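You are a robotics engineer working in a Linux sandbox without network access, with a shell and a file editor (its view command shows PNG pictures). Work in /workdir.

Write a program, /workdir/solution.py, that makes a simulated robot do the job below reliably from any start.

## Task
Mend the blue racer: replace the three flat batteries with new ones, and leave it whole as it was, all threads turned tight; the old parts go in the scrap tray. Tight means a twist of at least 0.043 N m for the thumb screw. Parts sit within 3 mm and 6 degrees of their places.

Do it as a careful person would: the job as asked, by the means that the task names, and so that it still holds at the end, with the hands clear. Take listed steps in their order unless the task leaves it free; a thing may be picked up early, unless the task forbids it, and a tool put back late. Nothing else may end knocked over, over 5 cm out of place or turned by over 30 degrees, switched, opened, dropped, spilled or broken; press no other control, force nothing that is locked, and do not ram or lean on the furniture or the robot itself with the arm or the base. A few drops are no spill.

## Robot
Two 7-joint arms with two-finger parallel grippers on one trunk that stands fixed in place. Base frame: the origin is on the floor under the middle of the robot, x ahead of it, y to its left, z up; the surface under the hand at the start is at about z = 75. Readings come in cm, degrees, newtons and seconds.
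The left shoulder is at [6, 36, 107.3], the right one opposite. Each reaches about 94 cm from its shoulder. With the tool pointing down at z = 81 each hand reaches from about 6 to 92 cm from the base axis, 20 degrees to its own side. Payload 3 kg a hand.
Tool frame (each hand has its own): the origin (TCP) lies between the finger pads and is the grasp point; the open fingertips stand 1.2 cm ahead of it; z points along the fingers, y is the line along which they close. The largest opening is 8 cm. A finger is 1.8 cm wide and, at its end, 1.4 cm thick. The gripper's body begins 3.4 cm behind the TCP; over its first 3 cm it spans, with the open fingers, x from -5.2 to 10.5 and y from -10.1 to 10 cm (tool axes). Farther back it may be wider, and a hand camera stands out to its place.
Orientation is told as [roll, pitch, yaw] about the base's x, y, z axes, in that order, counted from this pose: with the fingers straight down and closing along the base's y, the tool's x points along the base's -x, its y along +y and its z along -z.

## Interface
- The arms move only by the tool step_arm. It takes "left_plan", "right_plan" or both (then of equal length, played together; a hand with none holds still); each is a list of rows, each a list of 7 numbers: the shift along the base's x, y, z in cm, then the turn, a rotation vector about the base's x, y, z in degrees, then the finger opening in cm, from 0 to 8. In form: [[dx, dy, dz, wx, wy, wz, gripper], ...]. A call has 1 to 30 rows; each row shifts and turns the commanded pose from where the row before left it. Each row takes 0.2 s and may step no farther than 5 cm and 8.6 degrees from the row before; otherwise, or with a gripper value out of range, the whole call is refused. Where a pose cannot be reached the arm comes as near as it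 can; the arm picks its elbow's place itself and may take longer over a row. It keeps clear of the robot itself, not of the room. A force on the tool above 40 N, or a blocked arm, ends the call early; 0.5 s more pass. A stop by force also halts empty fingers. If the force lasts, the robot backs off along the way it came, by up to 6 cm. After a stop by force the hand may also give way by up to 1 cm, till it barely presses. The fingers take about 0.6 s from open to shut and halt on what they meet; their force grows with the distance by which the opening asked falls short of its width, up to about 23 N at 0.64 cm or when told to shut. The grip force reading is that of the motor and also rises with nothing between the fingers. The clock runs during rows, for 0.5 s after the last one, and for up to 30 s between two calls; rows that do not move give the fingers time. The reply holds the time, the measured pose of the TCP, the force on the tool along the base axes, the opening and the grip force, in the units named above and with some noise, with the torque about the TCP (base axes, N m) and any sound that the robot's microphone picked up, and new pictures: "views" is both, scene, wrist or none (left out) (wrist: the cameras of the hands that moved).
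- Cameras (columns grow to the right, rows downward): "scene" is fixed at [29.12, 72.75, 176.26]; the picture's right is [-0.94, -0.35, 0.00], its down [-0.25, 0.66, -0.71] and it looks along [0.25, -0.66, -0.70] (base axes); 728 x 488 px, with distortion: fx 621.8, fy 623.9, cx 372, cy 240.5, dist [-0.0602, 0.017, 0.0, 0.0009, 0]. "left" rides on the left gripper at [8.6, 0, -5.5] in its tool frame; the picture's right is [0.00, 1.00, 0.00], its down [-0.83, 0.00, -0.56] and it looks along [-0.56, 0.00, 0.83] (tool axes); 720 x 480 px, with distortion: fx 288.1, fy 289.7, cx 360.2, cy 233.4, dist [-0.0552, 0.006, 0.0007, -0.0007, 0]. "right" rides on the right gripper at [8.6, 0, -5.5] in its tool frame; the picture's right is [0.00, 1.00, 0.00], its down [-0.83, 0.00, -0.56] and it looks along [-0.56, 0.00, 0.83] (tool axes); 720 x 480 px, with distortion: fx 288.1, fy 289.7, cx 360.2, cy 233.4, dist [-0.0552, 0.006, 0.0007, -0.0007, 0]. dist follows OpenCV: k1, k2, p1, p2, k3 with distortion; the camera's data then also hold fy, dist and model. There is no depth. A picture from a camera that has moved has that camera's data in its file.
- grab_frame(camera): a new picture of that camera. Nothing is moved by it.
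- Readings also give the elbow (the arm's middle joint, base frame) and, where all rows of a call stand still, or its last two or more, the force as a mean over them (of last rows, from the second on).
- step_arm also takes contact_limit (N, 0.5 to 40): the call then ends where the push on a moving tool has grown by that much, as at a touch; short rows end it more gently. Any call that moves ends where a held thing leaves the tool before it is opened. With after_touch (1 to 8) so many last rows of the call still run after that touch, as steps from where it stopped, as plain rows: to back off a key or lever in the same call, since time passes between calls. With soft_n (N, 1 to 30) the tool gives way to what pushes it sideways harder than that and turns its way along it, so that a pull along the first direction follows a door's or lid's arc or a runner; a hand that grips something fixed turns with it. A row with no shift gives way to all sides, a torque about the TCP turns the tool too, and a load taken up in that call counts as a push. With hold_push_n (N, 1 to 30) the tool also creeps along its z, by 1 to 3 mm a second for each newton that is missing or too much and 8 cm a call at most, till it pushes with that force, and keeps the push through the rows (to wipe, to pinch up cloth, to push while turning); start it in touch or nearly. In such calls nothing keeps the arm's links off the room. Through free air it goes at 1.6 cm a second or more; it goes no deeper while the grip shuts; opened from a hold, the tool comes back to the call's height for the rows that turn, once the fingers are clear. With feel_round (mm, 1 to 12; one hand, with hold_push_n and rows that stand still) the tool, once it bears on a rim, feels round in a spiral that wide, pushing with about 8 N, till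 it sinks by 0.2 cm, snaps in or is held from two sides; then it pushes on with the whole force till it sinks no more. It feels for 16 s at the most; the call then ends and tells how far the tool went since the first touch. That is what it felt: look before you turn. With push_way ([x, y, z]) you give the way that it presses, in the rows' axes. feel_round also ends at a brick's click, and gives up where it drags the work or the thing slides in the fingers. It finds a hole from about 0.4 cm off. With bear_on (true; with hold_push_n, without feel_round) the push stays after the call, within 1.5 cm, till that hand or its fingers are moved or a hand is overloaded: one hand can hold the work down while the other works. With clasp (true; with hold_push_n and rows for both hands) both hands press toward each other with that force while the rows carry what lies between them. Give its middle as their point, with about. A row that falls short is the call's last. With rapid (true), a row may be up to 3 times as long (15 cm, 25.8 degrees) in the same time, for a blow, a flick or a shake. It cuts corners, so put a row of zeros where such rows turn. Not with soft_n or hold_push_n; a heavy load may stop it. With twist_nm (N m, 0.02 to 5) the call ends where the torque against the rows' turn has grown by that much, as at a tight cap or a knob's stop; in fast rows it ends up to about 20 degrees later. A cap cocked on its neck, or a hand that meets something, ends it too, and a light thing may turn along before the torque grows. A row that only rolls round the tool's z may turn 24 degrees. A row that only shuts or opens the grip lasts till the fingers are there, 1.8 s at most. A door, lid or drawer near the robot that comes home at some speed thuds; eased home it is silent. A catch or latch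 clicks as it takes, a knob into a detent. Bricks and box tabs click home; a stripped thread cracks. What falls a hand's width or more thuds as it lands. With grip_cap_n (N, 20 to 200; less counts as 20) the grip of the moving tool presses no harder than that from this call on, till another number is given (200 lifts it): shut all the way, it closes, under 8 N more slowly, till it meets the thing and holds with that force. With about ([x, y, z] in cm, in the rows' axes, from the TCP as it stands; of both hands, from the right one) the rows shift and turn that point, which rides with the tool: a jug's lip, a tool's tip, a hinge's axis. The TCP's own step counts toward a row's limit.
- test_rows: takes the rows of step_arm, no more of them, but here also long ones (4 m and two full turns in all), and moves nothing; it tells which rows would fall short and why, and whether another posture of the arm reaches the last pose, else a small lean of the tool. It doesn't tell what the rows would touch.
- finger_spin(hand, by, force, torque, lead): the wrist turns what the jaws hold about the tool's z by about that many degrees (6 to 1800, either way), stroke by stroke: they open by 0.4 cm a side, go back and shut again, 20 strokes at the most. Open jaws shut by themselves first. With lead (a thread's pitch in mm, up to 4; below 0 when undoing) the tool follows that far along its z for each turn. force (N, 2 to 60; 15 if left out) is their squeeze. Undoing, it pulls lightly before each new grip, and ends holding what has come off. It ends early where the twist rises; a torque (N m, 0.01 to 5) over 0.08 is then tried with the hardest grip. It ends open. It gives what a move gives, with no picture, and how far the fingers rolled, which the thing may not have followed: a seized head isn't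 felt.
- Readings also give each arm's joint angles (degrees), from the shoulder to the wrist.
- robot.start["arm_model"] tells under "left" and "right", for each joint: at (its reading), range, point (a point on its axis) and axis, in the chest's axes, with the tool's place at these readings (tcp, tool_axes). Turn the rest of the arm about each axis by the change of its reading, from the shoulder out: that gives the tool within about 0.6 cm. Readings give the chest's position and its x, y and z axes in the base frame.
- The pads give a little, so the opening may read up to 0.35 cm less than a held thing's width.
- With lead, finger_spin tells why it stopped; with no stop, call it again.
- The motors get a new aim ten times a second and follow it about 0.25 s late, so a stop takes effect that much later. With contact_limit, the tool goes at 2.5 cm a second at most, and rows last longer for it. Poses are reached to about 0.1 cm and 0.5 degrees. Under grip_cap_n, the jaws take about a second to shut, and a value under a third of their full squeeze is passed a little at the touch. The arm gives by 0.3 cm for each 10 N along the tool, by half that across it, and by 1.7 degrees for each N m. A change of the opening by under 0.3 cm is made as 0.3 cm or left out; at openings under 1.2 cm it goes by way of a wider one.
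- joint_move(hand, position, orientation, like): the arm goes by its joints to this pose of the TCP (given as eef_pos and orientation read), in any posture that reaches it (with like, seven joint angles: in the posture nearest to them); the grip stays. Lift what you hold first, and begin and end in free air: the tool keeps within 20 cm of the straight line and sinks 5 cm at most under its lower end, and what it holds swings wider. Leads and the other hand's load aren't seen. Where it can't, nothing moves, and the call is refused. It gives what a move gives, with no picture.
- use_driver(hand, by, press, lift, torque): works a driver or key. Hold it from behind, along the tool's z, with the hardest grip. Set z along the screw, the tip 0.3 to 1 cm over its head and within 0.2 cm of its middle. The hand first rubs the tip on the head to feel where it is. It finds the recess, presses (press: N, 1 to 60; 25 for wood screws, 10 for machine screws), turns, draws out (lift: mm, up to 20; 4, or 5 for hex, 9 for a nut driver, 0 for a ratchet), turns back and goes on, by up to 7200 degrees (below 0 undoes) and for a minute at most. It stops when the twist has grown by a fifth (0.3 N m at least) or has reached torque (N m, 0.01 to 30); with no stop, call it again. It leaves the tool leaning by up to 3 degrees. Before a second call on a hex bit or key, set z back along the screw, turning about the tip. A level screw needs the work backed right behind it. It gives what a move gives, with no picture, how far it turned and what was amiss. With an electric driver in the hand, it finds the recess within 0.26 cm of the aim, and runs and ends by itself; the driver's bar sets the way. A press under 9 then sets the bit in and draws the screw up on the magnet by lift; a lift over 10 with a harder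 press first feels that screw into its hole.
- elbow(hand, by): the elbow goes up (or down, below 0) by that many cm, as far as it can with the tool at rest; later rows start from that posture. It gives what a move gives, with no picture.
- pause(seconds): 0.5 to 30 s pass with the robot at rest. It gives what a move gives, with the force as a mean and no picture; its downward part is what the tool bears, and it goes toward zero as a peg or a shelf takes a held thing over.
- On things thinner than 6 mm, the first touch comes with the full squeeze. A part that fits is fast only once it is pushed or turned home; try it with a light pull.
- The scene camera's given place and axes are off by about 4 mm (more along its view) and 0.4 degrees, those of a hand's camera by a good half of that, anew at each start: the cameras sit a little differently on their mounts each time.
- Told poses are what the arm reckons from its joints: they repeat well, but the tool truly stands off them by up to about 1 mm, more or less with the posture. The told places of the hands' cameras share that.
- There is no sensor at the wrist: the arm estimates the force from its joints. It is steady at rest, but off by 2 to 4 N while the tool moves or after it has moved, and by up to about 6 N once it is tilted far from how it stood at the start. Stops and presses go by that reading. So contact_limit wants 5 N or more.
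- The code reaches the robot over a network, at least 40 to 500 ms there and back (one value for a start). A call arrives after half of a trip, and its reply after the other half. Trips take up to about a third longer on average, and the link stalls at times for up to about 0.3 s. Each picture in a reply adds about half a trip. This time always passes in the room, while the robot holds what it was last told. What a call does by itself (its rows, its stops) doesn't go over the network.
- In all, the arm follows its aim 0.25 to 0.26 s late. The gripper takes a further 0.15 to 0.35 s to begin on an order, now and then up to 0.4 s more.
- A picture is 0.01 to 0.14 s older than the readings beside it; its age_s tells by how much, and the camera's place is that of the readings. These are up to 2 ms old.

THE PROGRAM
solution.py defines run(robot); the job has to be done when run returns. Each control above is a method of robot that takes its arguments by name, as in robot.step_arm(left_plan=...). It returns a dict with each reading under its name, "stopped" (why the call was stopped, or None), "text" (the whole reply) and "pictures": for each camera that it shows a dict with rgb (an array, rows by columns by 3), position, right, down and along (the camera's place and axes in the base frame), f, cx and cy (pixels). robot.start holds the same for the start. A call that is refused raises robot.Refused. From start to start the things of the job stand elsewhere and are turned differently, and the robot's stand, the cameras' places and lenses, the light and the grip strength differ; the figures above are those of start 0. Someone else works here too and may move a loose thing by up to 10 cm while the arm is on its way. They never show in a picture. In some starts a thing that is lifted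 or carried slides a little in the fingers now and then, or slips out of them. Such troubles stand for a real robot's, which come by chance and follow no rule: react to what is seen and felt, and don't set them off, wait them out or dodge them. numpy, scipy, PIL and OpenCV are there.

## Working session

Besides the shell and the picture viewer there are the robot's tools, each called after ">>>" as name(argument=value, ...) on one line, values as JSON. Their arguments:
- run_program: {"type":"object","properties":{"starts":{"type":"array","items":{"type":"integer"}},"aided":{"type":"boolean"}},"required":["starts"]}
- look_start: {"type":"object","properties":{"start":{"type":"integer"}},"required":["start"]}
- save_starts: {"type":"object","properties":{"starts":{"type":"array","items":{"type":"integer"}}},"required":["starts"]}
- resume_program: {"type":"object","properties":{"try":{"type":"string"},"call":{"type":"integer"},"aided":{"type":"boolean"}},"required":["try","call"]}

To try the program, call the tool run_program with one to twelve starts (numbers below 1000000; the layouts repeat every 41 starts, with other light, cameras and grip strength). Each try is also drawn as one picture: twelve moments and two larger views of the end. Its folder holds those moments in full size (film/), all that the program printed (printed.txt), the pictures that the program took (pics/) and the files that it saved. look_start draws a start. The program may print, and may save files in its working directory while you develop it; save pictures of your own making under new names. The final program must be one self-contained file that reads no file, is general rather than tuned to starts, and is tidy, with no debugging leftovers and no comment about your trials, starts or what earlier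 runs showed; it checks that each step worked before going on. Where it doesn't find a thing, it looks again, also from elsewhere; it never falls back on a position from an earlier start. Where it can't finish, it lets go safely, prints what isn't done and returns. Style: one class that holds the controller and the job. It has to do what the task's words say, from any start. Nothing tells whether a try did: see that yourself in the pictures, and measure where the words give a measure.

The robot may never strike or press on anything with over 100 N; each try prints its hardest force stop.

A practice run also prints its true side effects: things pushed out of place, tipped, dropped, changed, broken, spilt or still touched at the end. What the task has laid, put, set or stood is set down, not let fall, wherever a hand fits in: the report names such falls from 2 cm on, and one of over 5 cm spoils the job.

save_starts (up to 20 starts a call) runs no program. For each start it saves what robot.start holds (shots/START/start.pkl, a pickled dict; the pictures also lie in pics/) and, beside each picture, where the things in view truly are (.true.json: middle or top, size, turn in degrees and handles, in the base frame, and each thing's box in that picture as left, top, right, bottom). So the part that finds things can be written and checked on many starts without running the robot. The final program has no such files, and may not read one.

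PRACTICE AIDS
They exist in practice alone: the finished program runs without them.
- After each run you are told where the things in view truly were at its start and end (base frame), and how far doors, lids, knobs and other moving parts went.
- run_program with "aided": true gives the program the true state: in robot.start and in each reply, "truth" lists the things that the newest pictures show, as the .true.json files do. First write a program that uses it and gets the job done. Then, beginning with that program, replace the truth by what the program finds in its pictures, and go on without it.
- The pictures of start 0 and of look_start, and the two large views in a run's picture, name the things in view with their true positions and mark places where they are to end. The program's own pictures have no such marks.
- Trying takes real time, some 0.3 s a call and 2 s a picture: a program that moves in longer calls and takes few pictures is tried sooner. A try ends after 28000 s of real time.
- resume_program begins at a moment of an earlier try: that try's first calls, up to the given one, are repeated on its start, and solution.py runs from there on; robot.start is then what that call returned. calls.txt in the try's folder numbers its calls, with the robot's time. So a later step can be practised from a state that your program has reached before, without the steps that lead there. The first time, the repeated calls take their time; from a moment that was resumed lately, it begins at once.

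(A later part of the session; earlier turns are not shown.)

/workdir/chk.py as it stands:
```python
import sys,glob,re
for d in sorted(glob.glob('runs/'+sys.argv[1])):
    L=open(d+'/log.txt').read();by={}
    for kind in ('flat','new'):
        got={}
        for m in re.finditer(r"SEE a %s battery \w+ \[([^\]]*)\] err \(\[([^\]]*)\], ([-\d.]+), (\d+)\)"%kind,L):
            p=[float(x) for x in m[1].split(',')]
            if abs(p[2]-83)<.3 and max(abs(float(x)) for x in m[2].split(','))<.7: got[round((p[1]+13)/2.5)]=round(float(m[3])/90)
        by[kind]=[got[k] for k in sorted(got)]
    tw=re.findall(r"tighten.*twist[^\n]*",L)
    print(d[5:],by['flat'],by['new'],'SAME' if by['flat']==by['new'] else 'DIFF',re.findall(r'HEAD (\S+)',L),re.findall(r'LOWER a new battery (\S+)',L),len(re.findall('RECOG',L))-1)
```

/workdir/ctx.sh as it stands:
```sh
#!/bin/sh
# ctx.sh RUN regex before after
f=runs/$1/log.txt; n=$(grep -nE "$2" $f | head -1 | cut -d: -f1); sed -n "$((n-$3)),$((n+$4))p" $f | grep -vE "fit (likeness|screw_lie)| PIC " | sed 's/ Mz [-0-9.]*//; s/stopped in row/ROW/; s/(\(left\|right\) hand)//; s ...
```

View /workdir/v/a.png

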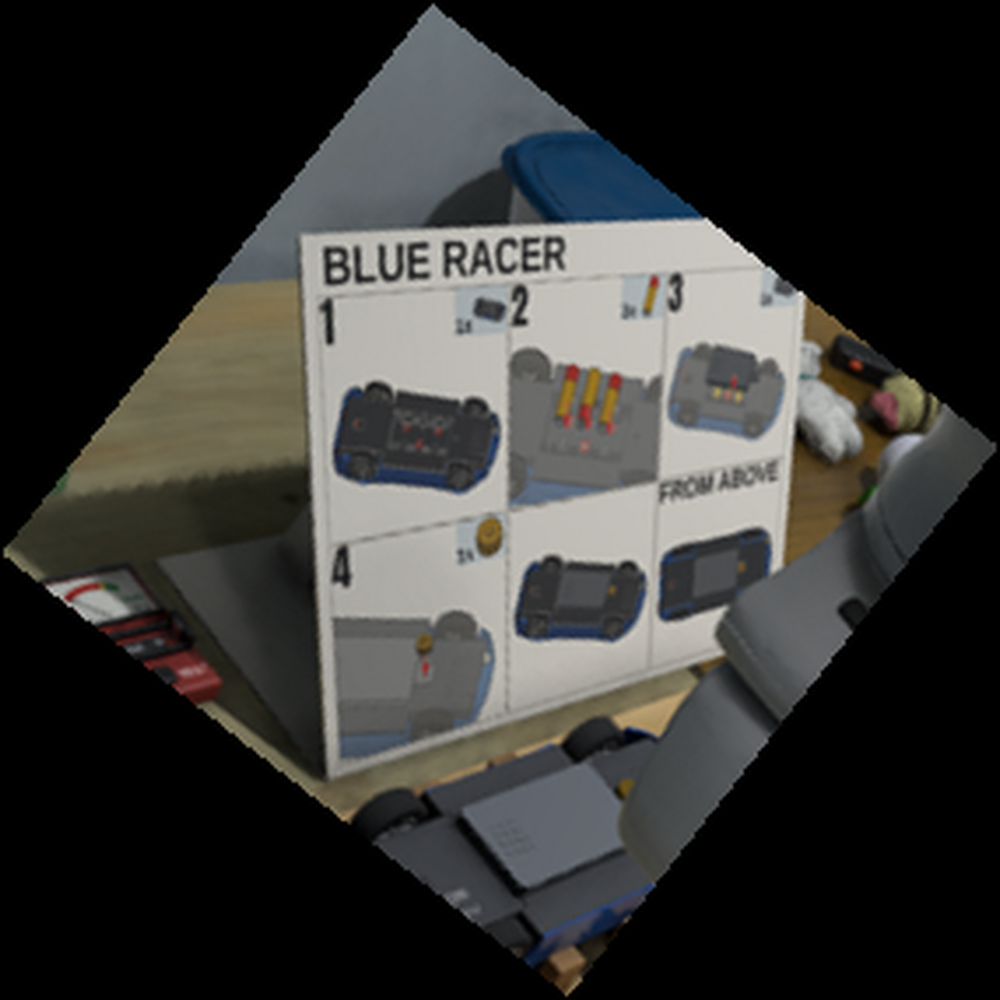

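```bash
cd /workdir && ./ctx.sh 054_start68 "does not lie" 30 3 150 | cut -c1-170; echo; ./ctx.sh 054_start75 "left the fingers" 10 2 150 | cut -c1-190
```

```text
c369 667.4 r carry<travel<insert [73.3,-10.52,87.23] [-0.1,0.0,90.2] Fz -1.4 w 4.94 j [8,16,-61] 
 fit see_grasp<look [69] m 0.88 d [0.0,-0.0,-0.08,-0.03,0.01]
 fit see_grasp<look [69] m 0.88 d [0.0,0.0,0.12,-0.02,0.0]
 fit see_grasp<look [69] m 0.88 d [0.0,0.0,0.32,-0.02,-0.0]
 GRASP a new battery [0.06,0.07,-0.89,-90.04,0.02] err ([0.03,0.14,-0.06],-90.0,0)
 fit see_car<insert [69] m 1.0 d [0.01,-0.01,0.0,0.0,0.0]
 CAR True [73.34,-8.0,83.14,89.95,-0.0]
c371 668.8 r descend<insert<fill [73.36,-10.56,86.86] [0.0,0.0,90.2] Fz -1.3 w 4.94 j [8,16,-61] 
 fit see_grasp<look [70] m 0.84 d [0.0,-0.0,0.0,-0.02,-0.0]
 fit see_grasp<look [70] m 0.84 d [0.0,0.0,0.2,-0.02,-0.01]
 fit see_grasp<look [70] m 0.24 d [0.01,-0.0,-0.05,-0.01,-0.0]
 GRASP a new battery [0.06,0.07,-0.88,-90.07,0.01] err ([-0.01,0.2,-0.02],-90.0,0)
 fit see_car<insert [70] m 1.0 d [-0.02,-0.01,-0.0,0.0,0.0]
 CAR True [73.33,-8.02,83.14,89.95,-0.0]
c373 670.4 r settle<lower<insert [73.36,-10.58,85.99] [-0.1,0.0,90.2] Fz -0.7 w 4.94 j [8,16,-61] 
c374 671.5 r settle<lower<insert [73.24,-10.59,86.0] [0.0,0.0,90.2] Fz -1.0 w 4.94 j [8,16,-61] 
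c375 672.5 r settle<lower<insert [73.25,-10.59,86.02] [-0.1,0.0,90.2] Fz -1.1 w 4.94 j [8,16,-61] 
c376 673.6 r settle<lower<insert [73.37,-10.58,86.0] [0.0,0.0,90.2] Fz -1.0 w 4.94 j [8,16,-61] 
c377 677.9 r touch<lower<insert [73.41,-10.59,84.57] [0.0,0.0,90.2] Fz 0.6 w 4.94 j [8,15,-61] ROW 18 : the force on the tool change 
 LOWER a new battery -0.11
c378 679.4 r release<fill [73.4,-10.59,84.57] [0.0,0.0,90.2] Fz 0.1 w 5.75 j [8,15,-61] 
c379 680.9 r release<fill [73.38,-10.58,87.57] [0.0,0.0,90.2] Fz -0.7 w 5.75 j [7,16,-62] 
 fit see<fill [71] m 0.84 d [0.07,0.26,0.0,1.26,-0.0]
 SEE a new battery True [73.32,-10.26,83.04,1.21,0.0] err ([0.02,0.34,-0.26],-92.0,7)
c381 683.8 r press_home<fill [73.31,-10.56,85.92] [0.0,0.0,90.2] Fz -0.3 w 0.0 j [8,16,-61] 
c382 686.8 r touch<press_home<fill [73.27,-10.5,85.36] [0.0,0.0,90.2] Fz -0.1 w 0.0 j [8,15,-61] ROW 11 : the force on the tool change 
c383 687.9 r press_home<fill [73.24,-10.51,86.8] [0.0,0.0,90.2] Fz -1.0 w 0.0 j [8,16,-61] 
PRINT c383 a new battery does not lie in its slot
c384 689.1 r clear_hand [73.24,-10.5,86.81] [0.0,0.0,90.2] Fz -0.9 w 0.81 j [8,16,-61] 
c385 690.6 r clear_hand [73.27,-10.52,89.14] [0.0,0.0,90.2] Fz -0.7 w 0.81 j [7,16,-62] 
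c386 692.7 r look_over<search<fill [73.27,-10.52,89.13] [0.0,0.0,90.2] Fz -0.7 w 8.01 j [7,16,-62] 

 fit see<sight [79] m 0.89 d [-0.03,-0.03,0.0,-0.0,0.0]
 fit see<sight [79] m 0.92 d [-0.03,-0.03,0.0,-0.01,0.0]
 SEE the cover True [76.27,-23.62,76.96,89.75,-0.1] err ([0.06,0.03,0.06],-90.0,0)
c407 724.0 r settle<reach_for<take [76.27,-23.64,79.29] [-0.1,0.0,89.6] Fz -0.4 w 7.24 j [0,13,-71] 
c408 726.5 r reach_for<take<refit_cover [76.27,-23.65,77.81] [-0.1,0.0,89.6] Fz 0.5 w 7.24 j [0,13,-71] 
c409 728.6 r close_on<pick<take [76.27,-23.65,77.82] [-0.1,0.0,89.6] Fz 0.5 w 5.85 j [0,13,-71] 
 fit see_grasp<look [80] m 0.78 d [-0.01,-0.03,0.01,-0.08,-0.06]
 GRASP the cover [0.01,0.01,-0.85,-0.08,-0.16] err ([0.05,0.01,0.06],-90.0,0)
c411 730.7 r pick<take<refit_cover [76.32,-23.61,79.37] [-0.1,0.0,89.6] Fz -1.1 w 5.17 j [0,13,-71] ROW 5 : the held thing left the tool; 
PRINT c411 the cover left the fingers
c412 732.0 r clear_hand [76.33,-23.61,79.37] [-0.1,0.0,89.6] Fz -1.2 w 5.96 j [0,13,-71] 
c413 734.8 r clear_hand [76.29,-23.62,89.11] [-0.1,0.0,89.6] Fz -0.9 w 5.96 j [-2,15,-72] 
```

>>> run_program(starts=[77,78,79,80,81,82,83,84,85,86,87,88], aided=true)

```text
start 77: the program ran to its end; ended at 948 s after 498 calls; force stops 0; side effects: none; picture: runs/055_start77/film.png
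truly, at the start (base frame, cm): fresh battery middle [69.3, -19.7, 77.7], turned -90.0 degrees; fresh battery middle [69.3, -23.5, 77.7], turned -90.0 degrees; fresh battery middle [69.3, -27.3, 77.7], turned -90.0 degrees; cell cover middle [78.3, -3.9, 83.6], turned -90.0 degrees; thumb screw middle [78.3, -8.9, 83.5], turned -90.0 degrees; rally scrap top [70.5, 17.7, 76.8], turned -90.0 degrees; scrap tray middle [70.5, 17.7, 77.9], turned -90.0 degrees; blue racer middle [78.3, -3.2, 80.5], turned -90.0 degrees; battery job board middle [75.5, -3.0, 78.6], turned -90.0 degrees
truly, at the end (base frame, cm): fresh battery middle [78.3, -0.6, 83.0], turned -89.0 degrees; cell cover middle [78.3, -4.0, 83.6], turned -90.0 degrees; thumb screw middle [78.4, -9.0, 83.5], turned -44.0 degrees; flat battery middle [71.2, 17.7, 77.5], turned -179.0 degrees; flat battery middle [69.4, 17.7, 77.5], turned -179.0 degrees; rally scrap top [70.5, 17.7, 76.8], turned -90.0 degrees
truly, parts that move: test button slides from 0 (shut) to 3 (open) mm: -0 at the start, -0 to -0 on the way, -0 at the end; tester spring slides from 0 (shut) to 3 (open) mm: -0 at the start, -0 to -0 on the way, -0 at the end; tester needle turns from 0 (shut) to 85 (open) degrees: 0 at the start, 0 to 0 on the way, 0 at the end; charger switch slides from 0 (shut) to 14 (open) mm: 0 at the start, 0 to 0 on the way, 0 at the end; green box lid turns from 0 (shut) to 115 (open) degrees: -0 at the start, -0 to -0 on the way, -0 at the end
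c496 The racer is mended.
t 947.8 MB 246

start 78: the program ran to its end; ended at 1173 s after 511 calls; force stops 0; side effects: none; picture: runs/055_start78/film.png
truly, at the start (base frame, cm): fresh battery middle [64.3, -9.7, 77.7], turned -90.0 degrees; fresh battery middle [64.3, -13.5, 77.7], turned -90.0 degrees; fresh battery middle [64.3, -17.3, 77.7], turned -90.0 degrees; cell cover middle [73.3, 6.1, 83.6], turned -90.0 degrees; thumb screw middle [73.3, 1.1, 83.5], turned -90.0 degrees; rally scrap top [65.5, 27.7, 76.8], turned -90.0 degrees; scrap tray middle [65.5, 27.7, 77.9], turned -90.0 degrees; blue racer middle [73.3, 6.8, 80.5], turned -90.0 degrees
truly, at the end (base frame, cm): cell cover middle [73.3, 6.1, 83.6], turned -90.0 degrees; thumb screw middle [73.3, 1.1, 83.5], turned -47.0 degrees; scrap tray middle [65.5, 27.8, 77.9], turned -90.0 degrees
truly, parts that move: test button slides from 0 (shut) to 3 (open) mm: -0 at the start, -0 to -0 on the way, -0 at the end; tester spring slides from 0 (shut) to 3 (open) mm: -0 at the start, -0 to -0 on the way, -0 at the end; tester needle turns from 0 (shut) to 85 (open) degrees: 0 at the start, 0 to 0 on the way, 0 at the end; charger switch slides from 0 (shut) to 14 (open) mm: 0 at the start, 0 to 0 on the way, 0 at the end; green box lid turns from 0 (shut) to 115 (open) degrees: -0 at the start, -0 to -0 on the way, -0 at the end
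c509 The racer is mended.
t 1172.8 MB 243

start 79: the program ran to its end; ended at 1037 s after 520 calls; force stops 0; side effects: none; picture: runs/055_start79/film.png
truly, at the start (base frame, cm): fresh battery middle [64.3, -4.7, 77.7], turned -90.0 degrees; fresh battery middle [64.3, -8.5, 77.7], turned -90.0 degrees; fresh battery middle [64.3, -12.3, 77.7], turned -90.0 degrees; cell cover middle [73.3, 11.1, 83.6], turned -90.0 degrees; thumb screw middle [73.3, 6.1, 83.5], turned -90.0 degrees; rally scrap top [65.5, 32.7, 76.8], turned -90.0 degrees; scrap tray middle [65.5, 32.7, 77.9], turned -90.0 degrees; blue racer leaflet middle [96.7, -7.7, 88.3], turned -90.0 degrees; blue racer middle [73.3, 11.8, 80.5], turned -90.0 degrees
truly, at the end (base frame, cm): cell cover middle [73.3, 11.1, 83.6], turned -91.0 degrees; thumb screw middle [73.2, 6.1, 83.5], turned -40.0 degrees; flat battery middle [62.8, 32.7, 77.5], turned -180.0 degrees; flat battery middle [66.7, 32.7, 77.5], turned -180.0 degrees; flat battery middle [64.3, 32.7, 77.5], turned 1.0 degrees; rally scrap top [65.5, 32.7, 76.8], turned -90.0 degrees; scrap tray middle [65.5, 32.7, 77.9], turned -90.0 degrees
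truly, parts that move: test button slides from 0 (shut) to 3 (open) mm: -0 at the start, -0 to -0 on the way, -0 at the end; tester spring slides from 0 (shut) to 3 (open) mm: -0 at the start, -0 to -0 on the way, -0 at the end; tester needle turns from 0 (shut) to 85 (open) degrees: 0 at the start, 0 to 0 on the way, 0 at the end; charger switch slides from 0 (shut) to 14 (open) mm: 0 at the start, 0 to 0 on the way, 0 at the end
c518 The racer is mended.
t 1037.1 MB 303

start 80: the program ran to its end; ended at 1106 s after 531 calls; force stops 0; side effects: none; picture: runs/055_start80/film.png
truly, at the start (base frame, cm): fresh battery middle [64.3, -9.7, 77.7], turned -90.0 degrees; fresh battery middle [64.3, -13.5, 77.7], turned -90.0 degrees; fresh battery middle [64.3, -17.3, 77.7], turned -90.0 degrees; cell cover middle [73.3, 6.1, 83.6], turned -90.0 degrees; thumb screw middle [73.3, 1.1, 83.5], turned -90.0 degrees; rally scrap top [65.5, 27.7, 76.8], turned -90.0 degrees; scrap tray middle [65.5, 27.7, 77.9], turned -90.0 degrees; blue racer middle [73.3, 6.8, 80.5], turned -90.0 degrees; battery job board middle [70.5, 7.0, 78.6], turned -90.0 degrees; screwdriver middle [89.2, 31.3, 75.8], turned -70.0 degrees
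truly, at the end (base frame, cm): cell cover middle [73.3, 6.0, 83.6], turned -90.0 degrees; thumb screw middle [73.3, 1.0, 83.5], turned -35.0 degrees; scrap tray middle [65.5, 27.7, 77.9], turned -90.0 degrees
truly, parts that move: test button slides from 0 (shut) to 3 (open) mm: -0 at the start, -0 to -0 on the way, -0 at the end; tester spring slides from 0 (shut) to 3 (open) mm: -0 at the start, -0 to -0 on the way, -0 at the end; tester needle turns from 0 (shut) to 85 (open) degrees: 0 at the start, 0 to 0 on the way, 0 at the end; green box lid turns from 0 (shut) to 115 (open) degrees: -0 at the start, -0 to -0 on the way, -0 at the end; charger switch slides from 0 (shut) to 14 (open) mm: 0 at the start, 0 to 0 on the way, 0 at the end
c529 The racer is mended.
t 1105.9 MB 242

start 81: the program ran to its end; ended at 1109 s after 510 calls; force stops 0; side effects: none; picture: runs/055_start81/film.png
truly, at the start (base frame, cm): fresh battery middle [69.3, -24.7, 77.7], turned -90.0 degrees; fresh battery middle [69.3, -28.5, 77.7], turned -90.0 degrees; fresh battery middle [69.3, -32.3, 77.7], turned -90.0 degrees; cell cover middle [78.3, -8.9, 83.6], turned -90.0 degrees; thumb screw middle [78.3, -13.9, 83.5], turned -90.0 degrees; rally scrap top [70.5, 12.7, 76.8], turned -90.0 degrees; scrap tray middle [70.5, 12.7, 77.9], turned -90.0 degrees; blue racer middle [78.3, -8.2, 80.5], turned -90.0 degrees; battery job board middle [75.5, -8.0, 78.6], turned -90.0 degrees; screwdriver middle [94.2, 16.3, 75.8], turned -70.0 degrees
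truly, at the end (base frame, cm): cell cover middle [78.3, -9.0, 83.6], turned -90.0 degrees; thumb screw middle [78.3, -14.0, 83.5], turned -14.0 degrees; flat battery middle [71.6, 12.7, 77.5], turned -179.0 degrees; flat battery middle [69.7, 12.8, 77.5], turned 0.0 degrees; flat battery middle [68.0, 12.8, 77.5], turned 180.0 degrees; rally scrap top [70.6, 12.7, 76.8], turned -90.0 degrees
truly, parts that move: test button slides from 0 (shut) to 3 (open) mm: -0 at the start, -0 to -0 on the way, -0 at the end; tester spring slides from 0 (shut) to 3 (open) mm: -0 at the start, -0 to -0 on the way, -0 at the end; tester needle turns from 0 (shut) to 85 (open) degrees: 0 at the start, 0 to 0 on the way, 0 at the end; charger switch slides from 0 (shut) to 14 (open) mm: 0 at the start, 0 to 0 on the way, 0 at the end; green box lid turns from 0 (shut) to 115 (open) degrees: -0 at the start, -0 to -0 on the way, -0 at the end
c134 the thumb screw left the fingers
c508 The racer is mended.
t 1109.1 MB 302

start 82: the program ran to its end; ended at 1070 s after 524 calls; force stops 0; side effects: none; picture: runs/055_start82/film.png
truly, at the start (base frame, cm): fresh battery middle [64.3, -24.7, 77.7], turned -90.0 degrees; fresh battery middle [64.3, -28.5, 77.7], turned -90.0 degrees; fresh battery middle [64.3, -32.3, 77.7], turned -90.0 degrees; cell cover middle [73.3, -8.9, 83.6], turned -90.0 degrees; thumb screw middle [73.3, -13.9, 83.5], turned -90.0 degrees; rally scrap top [65.5, 12.7, 76.8], turned -90.0 degrees; scrap tray middle [65.5, 12.7, 77.9], turned -90.0 degrees; blue racer middle [73.3, -8.2, 80.5], turned -90.0 degrees; battery job board middle [70.5, -8.0, 78.6], turned -90.0 degrees
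truly, at the end (base frame, cm): cell cover middle [73.3, -9.0, 83.6], turned -90.0 degrees; thumb screw middle [73.4, -14.0, 83.5], turned -54.0 degrees; flat battery middle [67.2, 12.5, 77.5], turned -180.0 degrees; flat battery middle [63.1, 12.6, 77.5], turned 1.0 degrees; flat battery middle [64.5, 12.6, 77.5], turned -179.0 degrees; rally scrap top [65.6, 12.6, 76.8], turned -90.0 degrees
truly, parts that move: test button slides from 0 (shut) to 3 (open) mm: -0 at the start, -0 to -0 on the way, -0 at the end; tester spring slides from 0 (shut) to 3 (open) mm: -0 at the start, -0 to -0 on the way, -0 at the end; tester needle turns from 0 (shut) to 85 (open) degrees: 0 at the start, 0 to 0 on the way, 0 at the end; charger switch slides from 0 (shut) to 14 (open) mm: 0 at the start, 0 to 0 on the way, 0 at the end; green box lid turns from 0 (shut) to 115 (open) degrees: -0 at the start, -0 to -0 on the way, -0 at the end
c522 The racer is mended.
t 1070.2 MB 243

start 83: the program ran to its end; ended at 1405 s after 805 calls; force stops 20, the hardest at 59 N; side effects: none; picture: runs/055_start83/film.png
truly, at the start (base frame, cm): fresh battery middle [69.3, -14.7, 77.7], turned -90.0 degrees; fresh battery middle [69.3, -18.5, 77.7], turned -90.0 degrees; fresh battery middle [69.3, -22.3, 77.7], turned -90.0 degrees; cell cover middle [78.3, 1.1, 83.6], turned -90.0 degrees; thumb screw middle [78.3, -3.9, 83.5], turned -90.0 degrees; rally scrap top [70.5, 22.7, 76.8], turned -90.0 degrees; scrap tray middle [70.5, 22.7, 77.9], turned -90.0 degrees; blue racer middle [78.3, 1.8, 80.5], turned -90.0 degrees; battery job board middle [75.5, 2.0, 78.6], turned -90.0 degrees
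truly, at the end (base frame, cm): fresh battery middle [69.2, -2.1, 83.8], turned -107.0 degrees; cell cover middle [70.1, 0.9, 84.0], turned -107.0 degrees; thumb screw middle [68.3, -5.2, 85.3], turned 74.0 degrees; flat battery middle [67.0, 24.5, 77.5], turned -17.0 degrees; flat battery middle [70.0, 23.6, 77.5], turned -16.0 degrees; flat battery middle [68.4, 24.1, 77.5], turned -17.0 degrees; rally scrap top [68.8, 24.0, 76.8], turned -107.0 degrees; scrap tray middle [68.8, 24.0, 77.9], turned -107.0 degrees
truly, parts that move: test button slides from 0 (shut) to 3 (open) mm: -0 at the start, -0 to -0 on the way, -0 at the end; tester spring slides from 0 (shut) to 3 (open) mm: -0 at the start, -0 to -0 on the way, -0 at the end; tester needle turns from 0 (shut) to 85 (open) degrees: 0 at the start, 0 to 0 on the way, 0 at the end; charger switch slides from 0 (shut) to 14 (open) mm: 0 at the start, 0 to 0 on the way, 0 at the end; green box lid turns from 0 (shut) to 115 (open) degrees: -0 at the start, -0 to -0 on the way, -0 at the end
c559 the fingers have missed the screw
c586 the thumb screw left the fingers
c608 the hand met something on its way
c610 the hand met something on its way
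c638 the hand met something on its way
c640 the hand met something on its way
c669 the hand met something on its way
c671 the hand met something on its way
c767 the hand met something on its way
c769 the hand met something on its way
c794 the hand met something on its way
c796 the hand met something on its way
c801 Stopped: a step keeps going wrong. Not done: put the thumb s
t 1404.9 MB 300

start 84: the program ran to its end; ended at 977 s after 491 calls; force stops 0; side effects: none; picture: runs/055_start84/film.png
truly, at the start (base frame, cm): fresh battery middle [59.3, -24.7, 77.7], turned -90.0 degrees; fresh battery middle [59.3, -28.5, 77.7], turned -90.0 degrees; fresh battery middle [59.3, -32.3, 77.7], turned -90.0 degrees; cell cover middle [68.3, -8.9, 83.6], turned -90.0 degrees; thumb screw middle [68.3, -13.9, 83.5], turned -90.0 degrees; rally scrap top [60.5, 12.7, 76.8], turned -90.0 degrees; scrap tray middle [60.5, 12.7, 77.9], turned -90.0 degrees; blue racer middle [68.3, -8.2, 80.5], turned -90.0 degrees; battery job board middle [65.5, -8.0, 78.6], turned -90.0 degrees
truly, at the end (base frame, cm): cell cover middle [68.3, -9.0, 83.6], turned -90.0 degrees; thumb screw middle [68.3, -13.9, 83.5], turned -20.0 degrees; flat battery middle [61.3, 12.6, 77.5], turned -180.0 degrees; flat battery middle [59.7, 12.6, 77.5], turned -179.0 degrees; rally scrap top [60.6, 12.6, 76.8], turned -90.0 degrees
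truly, parts that move: test button slides from 0 (shut) to 3 (open) mm: -0 at the start, -0 to -0 on the way, -0 at the end; tester spring slides from 0 (shut) to 3 (open) mm: -0 at the start, -0 to -0 on the way, -0 at the end; tester needle turns from 0 (shut) to 85 (open) degrees: 0 at the start, 0 to 0 on the way, 0 at the end; charger switch slides from 0 (shut) to 14 (open) mm: 0 at the start, 0 to 0 on the way, 0 at the end; green box lid turns from 0 (shut) to 115 (open) degrees: -0 at the start, -0 to -0 on the way, -0 at the end
c489 The racer is mended.
t 976.5 MB 246

start 85: the program ran to its end; ended at 1238 s after 517 calls; force stops 0; side effects: none; picture: runs/055_start85/film.png
truly, at the start (base frame, cm): fresh battery middle [64.3, -19.7, 77.7], turned -90.0 degrees; fresh battery middle [64.3, -23.5, 77.7], turned -90.0 degrees; fresh battery middle [64.3, -27.3, 77.7], turned -90.0 degrees; cell cover middle [73.3, -3.9, 83.6], turned -90.0 degrees; thumb screw middle [73.3, -8.9, 83.5], turned -90.0 degrees; rally scrap top [65.5, 17.7, 76.8], turned -90.0 degrees; scrap tray middle [65.5, 17.7, 77.9], turned -90.0 degrees; blue racer middle [73.3, -3.2, 80.5], turned -90.0 degrees; battery job board middle [70.5, -3.0, 78.6], turned -90.0 degrees
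truly, at the end (base frame, cm): fresh battery middle [73.4, -0.5, 83.0], turned -90.0 degrees; fresh battery middle [73.3, -5.5, 83.0], turned -90.0 degrees; cell cover middle [73.3, -3.9, 83.6], turned -90.0 degrees; thumb screw middle [73.3, -8.9, 83.5], turned -70.0 degrees; flat battery middle [64.8, 17.7, 77.5], turned -1.0 degrees; flat battery middle [66.6, 17.8, 77.5], turned 0.0 degrees; flat battery middle [63.0, 17.7, 77.5], turned -176.0 degrees; rally scrap top [65.5, 17.7, 76.8], turned -90.0 degrees
truly, parts that move: test button slides from 0 (shut) to 3 (open) mm: -0 at the start, -0 to -0 on the way, -0 at the end; tester spring slides from 0 (shut) to 3 (open) mm: -0 at the start, -0 to -0 on the way, -0 at the end; tester needle turns from 0 (shut) to 85 (open) degrees: 0 at the start, 0 to 0 on the way, 0 at the end; charger switch slides from 0 (shut) to 14 (open) mm: 0 at the start, 0 to 0 on the way, 0 at the end; green box lid turns from 0 (shut) to 115 (open) degrees: -0 at the start, -0 to -0 on the way, -0 at the end
c515 The racer is mended.
t 1237.8 MB 246

start 86: the program ran to its end; ended at 1090 s after 514 calls; force stops 0; side effects: none; picture: runs/055_start86/film.png
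truly, at the start (base frame, cm): fresh battery middle [59.3, -4.7, 77.7], turned -90.0 degrees; fresh battery middle [59.3, -8.5, 77.7], turned -90.0 degrees; fresh battery middle [59.3, -12.3, 77.7], turned -90.0 degrees; cell cover middle [68.3, 11.1, 83.6], turned -90.0 degrees; thumb screw middle [68.3, 6.1, 83.5], turned -90.0 degrees; rally scrap top [60.5, 32.7, 76.8], turned -90.0 degrees; scrap tray middle [60.5, 32.7, 77.9], turned -90.0 degrees; blue racer middle [68.3, 11.8, 80.5], turned -90.0 degrees; battery job board middle [65.5, 12.0, 78.6], turned -90.0 degrees; blue racer leaflet middle [90.6, -11.4, 88.3], turned -94.0 degrees
truly, at the end (base frame, cm): cell cover middle [68.3, 11.1, 83.6], turned -91.0 degrees; thumb screw middle [68.2, 6.1, 83.5], turned -73.0 degrees; flat battery middle [61.5, 32.7, 77.5], turned 0.0 degrees; scrap tray middle [60.5, 32.7, 77.9], turned -90.0 degrees
truly, parts that move: test button slides from 0 (shut) to 3 (open) mm: -0 at the start, -0 to -0 on the way, -0 at the end; tester spring slides from 0 (shut) to 3 (open) mm: -0 at the start, -0 to -0 on the way, -0 at the end; tester needle turns from 0 (shut) to 85 (open) degrees: 0 at the start, 0 to 0 on the way, 0 at the end; green box lid turns from 0 (shut) to 115 (open) degrees: -0 at the start, -0 to -0 on the way, -0 at the end; charger switch slides from 0 (shut) to 14 (open) mm: 0 at the start, 0 to 0 on the way, 0 at the end
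c512 The racer is mended.
t 1089.7 MB 243

start 87: the program ran to its end; ended at 959 s after 516 calls; force stops 0; side effects: none; picture: runs/055_start87/film.png
truly, at the start (base frame, cm): fresh battery middle [59.3, -19.7, 77.7], turned -90.0 degrees; fresh battery middle [59.3, -23.5, 77.7], turned -90.0 degrees; fresh battery middle [59.3, -27.3, 77.7], turned -90.0 degrees; cell cover middle [68.3, -3.9, 83.6], turned -90.0 degrees; thumb screw middle [68.3, -8.9, 83.5], turned -90.0 degrees; rally scrap top [60.5, 17.7, 76.8], turned -90.0 degrees; scrap tray middle [60.5, 17.7, 77.9], turned -90.0 degrees; blue racer middle [68.3, -3.2, 80.5], turned -90.0 degrees; battery job board middle [65.5, -3.0, 78.6], turned -90.0 degrees; screwdriver middle [84.2, 21.3, 75.8], turned -70.0 degrees
truly, at the end (base frame, cm): cell cover middle [68.3, -4.0, 83.6], turned -91.0 degrees; thumb screw middle [68.2, -9.0, 83.5], turned -24.0 degrees; flat battery middle [59.8, 17.8, 77.5], turned 0.0 degrees; flat battery middle [62.3, 17.8, 77.5], turned 179.0 degrees; flat battery middle [58.0, 17.8, 77.5], turned 0.0 degrees; rally scrap top [60.5, 17.7, 76.8], turned -90.0 degrees; scrap tray middle [60.5, 17.7, 77.9], turned -90.0 degrees
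truly, parts that move: test button slides from 0 (shut) to 3 (open) mm: -0 at the start, -0 to -0 on the way, -0 at the end; tester spring slides from 0 (shut) to 3 (open) mm: -0 at the start, -0 to -0 on the way, -0 at the end; tester needle turns from 0 (shut) to 85 (open) degrees: 0 at the start, 0 to 0 on the way, 0 at the end; charger switch slides from 0 (shut) to 14 (open) mm: 0 at the start, 0 to 0 on the way, 0 at the end; green box lid turns from 0 (shut) to 115 (open) degrees: -0 at the start, -0 to -0 on the way, -0 at the end
c514 The racer is mended.
t 958.5 MB 246

start 88: the program ran to its end; ended at 1104 s after 481 calls; force stops 0; side effects: none; picture: runs/055_start88/film.png
truly, at the start (base frame, cm): fresh battery middle [54.3, -19.7, 77.7], turned -90.0 degrees; fresh battery middle [54.3, -23.5, 77.7], turned -90.0 degrees; fresh battery middle [54.3, -27.3, 77.7], turned -90.0 degrees; cell cover middle [63.3, -3.9, 83.6], turned -90.0 degrees; thumb screw middle [63.3, -8.9, 83.5], turned -90.0 degrees; rally scrap top [55.5, 17.7, 76.8], turned -90.0 degrees; scrap tray middle [55.5, 17.7, 77.9], turned -90.0 degrees; blue racer middle [63.3, -3.2, 80.5], turned -90.0 degrees; screwdriver middle [79.2, 21.3, 75.8], turned -70.0 degrees; battery job board middle [60.5, -3.0, 78.6], turned -90.0 degrees; test button middle [85.0, 7.0, 77.0], slid to -0.0 (shut 0.0, open 0.3); blue racer leaflet middle [86.3, -27.5, 88.3], turned -88.0 degrees
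truly, at the end (base frame, cm): cell cover middle [63.3, -4.1, 83.6], turned -90.0 degrees; thumb screw middle [63.2, -9.0, 83.5], turned -14.0 degrees; flat battery middle [57.1, 17.6, 77.5], turned 178.0 degrees; flat battery middle [54.7, 17.7, 77.5], turned 179.0 degrees; flat battery middle [52.6, 17.7, 77.5], turned 1.0 degrees; rally scrap top [55.5, 17.7, 76.8], turned -90.0 degrees; scrap tray middle [55.5, 17.7, 77.9], turned -90.0 degrees
truly, parts that move: test button slides from 0 (shut) to 3 (open) mm: -0 at the start, -0 to -0 on the way, -0 at the end; tester spring slides from 0 (shut) to 3 (open) mm: -0 at the start, -0 to -0 on the way, -0 at the end; tester needle turns from 0 (shut) to 85 (open) degrees: 0 at the start, 0 to 0 on the way, 0 at the end; charger switch slides from 0 (shut) to 14 (open) mm: 0 at the start, 0 to 0 on the way, 0 at the end; green box lid turns from 0 (shut) to 115 (open) degrees: -0 at the start, -0 to -0 on the way, -0 at the end
c479 The racer is mended.
t 1104.2 MB 246
```

```bash
cd /workdir && python3 chk.py '055*' | cut -c1-130; awk '/^STEP 13/{f=1} f' runs/055_start83/log.txt | grep -v "fit see_grasp" | sed 's/  */ /g; s/, /,/g' | cut -c1-175 | head -120
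```

```text
055_start77 [-1, 1, -1] [-1, 1, -1] SAME ['1.36', '1.8', '1.46', '1.36'] ['-0.14', '-0.15', '-0.1'] 0
055_start78 [-1, 1, -1] [-1, 1, -1] SAME ['1.36', '1.78', '1.44', '1.37'] ['-0.2', '-0.11', '-0.16'] 0
055_start79 [-1, 1, -1] [-1, 1, -1] SAME ['1.36', '1.78', '1.45', '1.33'] ['-0.12', '-0.19', '-0.08'] 1
055_start80 [-1, 1, -1] [-1, 1, -1] SAME ['1.4', '1.82', '1.47', '1.39'] ['-0.17', '0.07', '-0.06'] 0
055_start81 [-1, 1, -1] [-1, 1, -1] SAME ['1.35', '1.79', '1.47', '1.37'] ['-0.18', '-0.07', '-0.08'] 1
055_start82 [-1, 1, -1] [-1, 1, -1] SAME ['1.37', '1.78', '1.45', '1.37'] ['-0.22', '-0.11', '-0.06'] 0
055_start83 [-1, 1, -1] [-1, 1, -1] SAME ['1.38', '1.78', '1.94'] ['0.09', '-0.06', '0.17'] 11
055_start84 [-1, 1, -1] [-1, 1, -1] SAME ['1.34', '1.76', '1.43', '1.34'] ['-0.19', '-0.01', '-0.04'] 0
055_start85 [-1, 1, -1] [-1, 1, -1] SAME ['1.34', '1.75', '1.42', '1.36'] ['-0.03', '-0.11', '-0.07'] 0
055_start86 [-1, 1, -1] [-1, 1, -1] SAME ['1.35', '1.79', '1.47', '1.35'] ['-0.16', '-0.1', '-0.04'] 0
055_start87 [-1, 1, -1] [-1, 1, -1] SAME ['1.36', '1.81', '1.45', '1.39'] ['-0.03', '-0.16', '0.04'] 0
055_start88 [-1, 1, -1] [-1, 1, -1] SAME ['1.33', '1.79', '1.44', '1.37'] ['-0.14', '-0.04', '-0.13'] 0
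STEP 13 start_screw
 PLAN the thumb screw right [66.77,-8.82,79.03,45.0,0.0] cost 1.5 (0.5,0,0,0)
c446 760.8 l park<use<reach_for [78.26,2.5,96.91] [0.1,-0.1,-90.3] Fz 0.4 Mz -0.15 w 7.34 j [23,4,-64] 
c447 764.7 l park<use<reach_for [48.02,46.99,107.97] [-0.1,0.2,-0.2] Fz 0.4 Mz -0.28 w 7.34 j [0,-13,-10] 
c448 769.4 r travel<reach_for<take [66.82,-8.79,88.62] [0.0,0.0,44.9] Fz 1.0 Mz 0.0 w 2.9 j [6,20,-11] 
c449 PIC right
 fit see<sight [83] m 0.9 d [0.02,0.01,-0.0,-0.0,0.0]
 SEE the thumb screw True [67.04,-8.57,78.33,89.89,-0.0] err ([-0.06,0.03,0.06],-65.0,0)
c450 773.3 r descend<reach_for<take [66.76,-8.86,81.33] [0.0,0.0,44.9] Fz 1.3 Mz 0.1 w 2.9 j [8,17,-10] 
c451 PIC right
 fit see<sight [84] m 0.92 d [-0.01,0.04,-0.0,0.0,-0.0]
 SEE the thumb screw True [67.03,-8.53,78.33,89.89,-0.0] err ([-0.07,0.07,0.06],-65.0,0)
c452 774.5 r settle<reach_for<take [66.8,-8.73,80.58] [0.0,0.0,44.9] Fz 1.4 Mz 0.12 w 2.9 j [8,17,-9] 
c453 775.5 r settle<reach_for<take [66.78,-8.75,80.48] [0.0,0.0,44.8] Fz 1.3 Mz 0.1 w 2.9 j [8,17,-9] 
c454 776.5 r settle<reach_for<take [66.73,-8.81,80.52] [0.0,0.0,44.8] Fz 1.3 Mz -0.06 w 2.9 j [8,17,-9] 
c455 777.5 r settle<reach_for<take [66.74,-8.8,80.53] [0.0,0.0,44.8] Fz 1.3 Mz -0.06 w 2.9 j [8,17,-9] 
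c456 779.8 r reach_for<take<start_screw [66.78,-8.76,79.02] [0.0,0.0,44.9] Fz 1.4 Mz -0.02 w 2.9 j [8,16,-9] 
c457 782.0 r close_on<pick<take [66.78,-8.76,79.01] [0.0,0.0,44.9] Fz 1.4 Mz -0.02 w 1.51 j [8,16,-9] 
c458 PIC right
 GRASP the thumb screw [0.3,-0.0,-0.68,-0.0,-0.13] err ([-0.0,-0.05,0.06],-64.0,0)
c459 783.7 r pick<take<start_screw [66.79,-8.8,80.64] [0.0,0.0,44.8] Fz -0.1 Mz -0.14 w 1.51 j [8,17,-10] 
c460 785.5 r carry<travel<insert [66.74,-8.72,87.85] [0.0,0.0,44.9] Fz 0.3 Mz -0.16 w 1.51 j [7,19,-11] 
c461 787.5 r carry<travel<insert [78.22,-4.09,87.78] [0.2,0.0,89.6] Fz 0.9 Mz -0.08 w 1.51 j [12,23,-58] 
c462 PIC right
 GRASP the thumb screw [0.31,0.0,-0.67,-0.0,-0.09] err ([0.02,0.02,0.04],-20.0,0)
 fit see_car<insert [86] m 0.81 d [-0.33,-0.52,-0.0,0.0,-0.0]
 CAR True [77.93,1.63,83.16,89.66,-0.0]
c463 788.8 r descend<insert<start_screw [77.93,-4.54,87.47] [0.1,-0.1,89.6] Fz 0.1 Mz -0.14 w 1.51 j [11,23,-57] 
c464 PIC right
 GRASP the thumb screw [0.3,0.01,-0.68,-0.0,-0.13] err ([0.02,-0.03,0.02],-20.0,0)
 fit see_car<insert [87] m 0.81 d [0.12,-0.02,-0.0,-0.0,0.0]
 CAR True [78.05,1.61,83.16,89.66,-0.0]
c465 790.1 r settle<lower<insert [78.05,-4.62,86.49] [0.1,0.0,89.6] Fz 0.9 Mz 0.06 w 1.51 j [11,23,-58] 
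c466 793.3 r touch<lower<insert [78.08,-4.61,85.61] [0.2,0.0,89.6] Fz 1.5 Mz 0.12 w 1.51 j [11,23,-58] stopped in row 13 (right hand): the force on the tool change 
 LOWER the thumb screw 0.39
c467 794.2 r insert<start_screw [78.05,-4.66,86.46] [0.1,-0.1,89.6] Fz -0.6 Mz -0.01 w 1.51 j [11,23,-58] 
c468 PIC right
 GRASP the thumb screw [0.31,0.01,-0.66,-0.0,-0.12] err ([0.04,-0.05,0.02],-19.0,0)
c469 795.4 r settle<lower<insert [77.97,-4.47,86.46] [0.1,0.0,89.6] Fz -0.9 Mz -0.09 w 1.51 j [11,23,-57] 
c470 796.3 r settle<lower<insert [78.02,-4.49,86.48] [0.2,0.0,89.6] Fz 0.2 Mz -0.05 w 1.51 j [11,23,-58] 
c471 799.6 r touch<lower<insert [78.08,-4.49,85.63] [0.1,0.0,89.6] Fz 1.2 Mz 0.06 w 1.51 j [11,23,-58] stopped in row 13 (right hand): the force on the tool change 
 LOWER the thumb screw 0.42
c472 800.5 r insert<start_screw [78.07,-4.49,86.42] [0.1,0.0,89.6] Fz -0.3 Mz 0.04 w 1.51 j [11,23,-58] 
c473 PIC right
 GRASP the thumb screw [0.31,0.01,-0.64,-0.0,-0.06] err ([-0.04,-0.08,0.1],-19.0,0)
c474 801.6 r settle<lower<insert [78.0,-4.69,86.54] [0.1,-0.1,89.6] Fz -0.1 Mz 0.03 w 1.51 j [11,23,-58] 
c475 802.6 r settle<lower<insert [78.01,-4.68,86.43] [0.1,0.0,89.6] Fz 0.2 Mz 0.08 w 1.51 j [11,23,-58] 
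c476 803.6 r settle<lower<insert [78.0,-4.68,86.54] [0.1,0.0,89.6] Fz -0.6 Mz 0.03 w 1.51 j [11,23,-58] 
c477 804.6 r settle<lower<insert [78.02,-4.66,86.4] [0.1,0.0,89.6] Fz -0.3 Mz 0.07 w 1.51 j [11,23,-58] 
c478 807.5 r touch<lower<insert [78.04,-4.66,85.59] [0.1,0.0,89.6] Fz 1.6 Mz 0.03 w 1.51 j [11,23,-58] stopped in row 12 (right hand): the force on the tool change 
 LOWER the thumb screw 0.4
c479 808.5 r insert<start_screw [78.02,-4.67,86.33] [0.2,0.0,89.6] Fz 0.7 Mz -0.06 w 1.51 j [11,23,-58] 
c480 PIC right
 GRASP the thumb screw [0.31,0.01,-0.55,-0.0,-0.06] err ([0.01,-0.06,0.11],-19.0,0)
c481 809.7 r settle<lower<insert [77.95,-4.65,86.43] [0.1,-0.1,89.6] Fz 0.3 Mz 0.0 w 1.51 j [11,23,-58] 
c482 810.6 r settle<lower<insert [77.94,-4.65,86.41] [0.1,0.0,89.6] Fz 0.2 Mz 0.0 w 1.51 j [11,23,-58] 
c483 811.6 r settle<lower<insert [77.96,-4.54,86.39] [0.1,0.0,89.6] Fz 0.3 Mz -0.06 w 1.51 j [11,23,-58] 
c484 812.6 r settle<lower<insert [77.96,-4.54,86.4] [0.1,0.0,89.6] Fz 0.2 Mz -0.06 w 1.51 j [11,23,-58] 
c485 815.6 r touch<lower<insert [77.92,-4.63,85.6] [0.2,0.0,89.6] Fz 1.4 Mz 0.1 w 1.51 j [11,22,-57] stopped in row 12 (right hand): the force on the tool change 
 LOWER the thumb screw 0.51
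c486 816.6 r insert<start_screw [77.88,-4.63,86.38] [0.2,0.0,89.6] Fz 0.6 Mz -0.11 w 1.51 j [11,23,-57] 
c487 PIC right
 GRASP the thumb screw [0.31,0.01,-0.67,-0.0,-0.06] err ([-0.04,-0.02,0.04],-19.0,0)
c488 817.6 r settle<lower<insert [78.09,-4.57,86.45] [0.2,0.0,89.6] Fz 0.7 Mz -0.11 w 1.51 j [11,22,-58] 
c489 818.6 r settle<lower<insert [78.2,-4.62,86.57] [0.1,0.0,89.6] Fz 1.1 Mz -0.1 w 1.51 j [11,22,-58] 
c490 819.6 r settle<lower<insert [78.1,-4.56,86.57] [0.1,0.0,89.6] Fz 1.0 Mz -0.19 w 1.51 j [11,22,-58] 
c491 820.5 r settle<lower<insert [78.17,-4.6,86.53] [0.1,0.0,89.6] Fz 0.3 Mz -0.05 w 1.51 j [11,22,-58] 
c492 823.7 r touch<lower<insert [78.2,-4.63,85.62] [0.1,0.0,89.6] Fz 1.7 Mz -0.03 w 1.51 j [11,22,-58] stopped in row 13 (right hand): the force on the tool change 
 LOWER the thumb screw 0.41
c493 824.7 r insert<start_screw [78.13,-4.59,86.45] [0.1,0.0,89.6] Fz 0.1 Mz 0.01 w 1.51 j [11,22,-58] 
c494 PIC right
 GRASP the thumb screw [0.31,0.01,-0.68,-0.0,-0.04] err ([0.01,-0.08,0.1],-19.0,0)
c495 825.8 r settle<lower<insert [77.96,-4.54,86.49] [0.1,-0.1,89.6] Fz 1.0 Mz 0.02 w 1.51 j [11,22,-58] 
c496 828.8 r touch<lower<insert [77.98,-4.54,85.62] [0.2,0.0,89.6] Fz 2.7 Mz 0.08 w 1.51 j [11,22,-58] stopped in row 12 (right hand): the force on the tool change 
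 LOWER the thumb screw 0.4
c497 829.7 r insert<start_screw [77.99,-4.56,86.33] [0.2,0.0,89.6] Fz 0.8 Mz -0.14 w 1.51 j [11,22,-58] 
c498 PIC right
 GRASP the thumb screw [0.31,0.02,-0.62,-0.0,-0.05] err ([-0.03,-0.05,0.04],-19.0,0)
c499 830.8 r settle<lower<insert [78.08,-4.61,86.46] [0.2,0.0,89.6] Fz 0.1 Mz -0.12 w 1.51 j [11,22,-58] 
c500 831.8 r settle<lower<insert [78.05,-4.68,86.48] [0.1,-0.1,89.6] Fz -0.2 Mz -0.05 w 1.51 j [11,22,-58] 
c501 832.8 r settle<lower<insert [78.04,-4.68,86.46] [0.1,0.0,89.6] Fz -0.3 Mz -0.05 w 1.51 j [11,22,-58] 
c502 833.8 r settle<lower<insert [78.16,-4.63,86.5] [0.1,0.0,89.6] Fz -0.3 Mz -0.03 w 1.51 j [11,22,-58] 
c503 836.6 r touch<lower<insert [78.18,-4.66,85.59] [0.1,0.0,89.6] Fz 1.9 Mz 0.17 w 1.51 j [11,22,-58] stopped in row 11 (right hand): the force on the tool change 
 LOWER the thumb screw 0.43
c504 837.6 r insert<start_screw [78.17,-4.65,86.33] [0.2,0.0,89.6] Fz 0.3 Mz -0.15 w 1.51 j [11,22,-58] 
c505 PIC right
 GRASP the thumb screw [0.31,0.02,-0.68,-0.0,-0.06] err ([0.05,-0.04,-0.03],-19.0,0)
c506 838.7 r settle<lower<insert [77.98,-4.69,86.59] [0.1,-0.1,89.6] Fz 0.3 Mz -0.11 w 1.51 j [11,22,-58] 
c507 839.6 r settle<lower<insert [77.96,-4.68,86.56] [0.1,0.0,89.6] Fz 0.3 Mz -0.11 w 1.51 j [11,22,-58] 
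c508 843.0 r touch<lower<insert [77.96,-4.67,85.59] [0.1,0.0,89.6] Fz 0.5 Mz 0.08 w 1.51 j [11,22,-58] stopped in row 14 (right hand): the force on the tool change 
 LOWER the thumb screw 0.36
c509 844.0 r insert<start_screw [77.94,-4.69,86.36] [0.2,0.0,89.6] Fz -0.5 Mz -0.13 w 1.51 j [11,22,-58] 
c510 PIC right
 GRASP the thumb screw [0.31,0.02,-0.64,-0.0,-0.06] err ([0.02,-0.08,0.05],-19.0,0)
c511 845.1 r settle<lower<insert [78.08,-4.51,86.47] [0.2,0.0,89.6] Fz 0.1 Mz -0.16 w 1.51 j [11,22,-58] 
c512 848.1 r touch<lower<insert [78.11,-4.51,85.61] [0.1,0.0,89.6] Fz 2.2 Mz 0.15 w 1.51 j [11,22,-58] stopped in row 12 (right hand): the force on the tool change 
 LOWER the thumb screw 0.43
c513 849.0 r insert<start_screw [78.1,-4.54,86.33] [0.2,0.0,89.6] Fz 0.7 Mz -0.12 w 1.51 j [11,22,-58] 
c514 PIC right
 GRASP the thumb screw [0.31,0.02,-0.64,-0.0,-0.05] err ([-0.02,-0.03,0.02],-19.0,0)
c515 850.2 r settle<lower<insert [78.02,-4.33,86.6] [0.1,0.0,89.6] Fz 0.3 Mz -0.2 w 1.51 j [12,22,-58] 
c516 851.1 r settle<lower<insert [78.01,-4.36,86.46] [0.1,0.0,89.6] Fz 0.5 Mz -0.08 w 1.51 j [12,22,-58] 
c517 852.1 r settle<lower<insert [78.02,-4.36,86.48] [0.1,0.0,89.6] Fz 0.5 Mz -0.09 w 1.51 j [12,22,-58] 
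c518 853.1 r settle<lower<insert [78.08,-4.49,86.46] [0.1,0.0,89.6] Fz 0.4 Mz -0.11 w 1.51 j [11,22,-58] 
c519 856.2 r touch<lower<insert [78.08,-4.44,85.61] [0.1,0.0,89.6] Fz 2.2 Mz 0.21 w 1.51 j [12,22,-58] stopped in row 13 (right hand): the force on the tool change 
 LOWER the thumb screw 0.43
c520 857.2 r insert<start_screw [78.06,-4.46,86.4] [0.2,0.0,89.6] Fz 0.6 Mz -0.07 w 1.51 j [12,22,-58] 
c521 PIC right
 GRASP the thumb screw [0.31,0.02,-0.67,-0.0,-0.06] err ([-0.06,-0.05,0.06],-19.0,0)
c522 858.3 r settle<lower<insert [78.04,-4.85,86.49] [0.1,-0.1,89.6] Fz 0.1 Mz -0.09 w 1.51 j [11,22,-58] 
c523 859.3 r settle<lower<insert [77.95,-4.74,86.5] [0.1,0.0,89.6] Fz -0.1 Mz 0.08 w 1.51 j [11,22,-58] 
c524 860.3 r settle<lower<insert [78.06,-4.78,86.54] [0.1,0.0,89.6] Fz 0.0 Mz 0.09 w 1.51 j [11,22,-58] 
c525 864.0 r touch<lower<insert [78.09,-4.82,85.36] [0.1,0.0,89.6] Fz 2.1 Mz 0.13 w 1.51 j [11,22,-58] stopped in row 16 (right hand): the force on the tool change 
 LOWER the thumb screw 0.15
c526 865.4 r release<start_screw [78.09,-4.82,85.36] [0.1,0.0,89.6] Fz 1.7 Mz 0.13 w 2.72 j [11,22,-58] 
c527 866.7 r release<start_screw [78.05,-4.81,88.33] [0.2,-0.1,89.6] Fz 1.0 Mz -0.02 w 2.72 j [11,22,-58] 
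c528 867.7 r travel<centre_on_head<start_screw [78.06,-4.78,88.63] [0.1,0.0,89.6] Fz 0.5 Mz -0.15 w 2.72 j [11,22,-58] 
c529 870.7 r travel<centre_on_head<start_screw [78.07,-4.32,88.67] [0.2,-0.2,158.7] Fz 0.1 Mz -0.07 w 3.01 j [8,30,-125] 
c530 872.0 r descend<centre_on_head<start_screw [77.93,-4.31,87.39] [0.2,-0.2,158.6] Fz 0.4 Mz 0.08 w 3.01 j [8,30,-124] 
c531 PIC right
```

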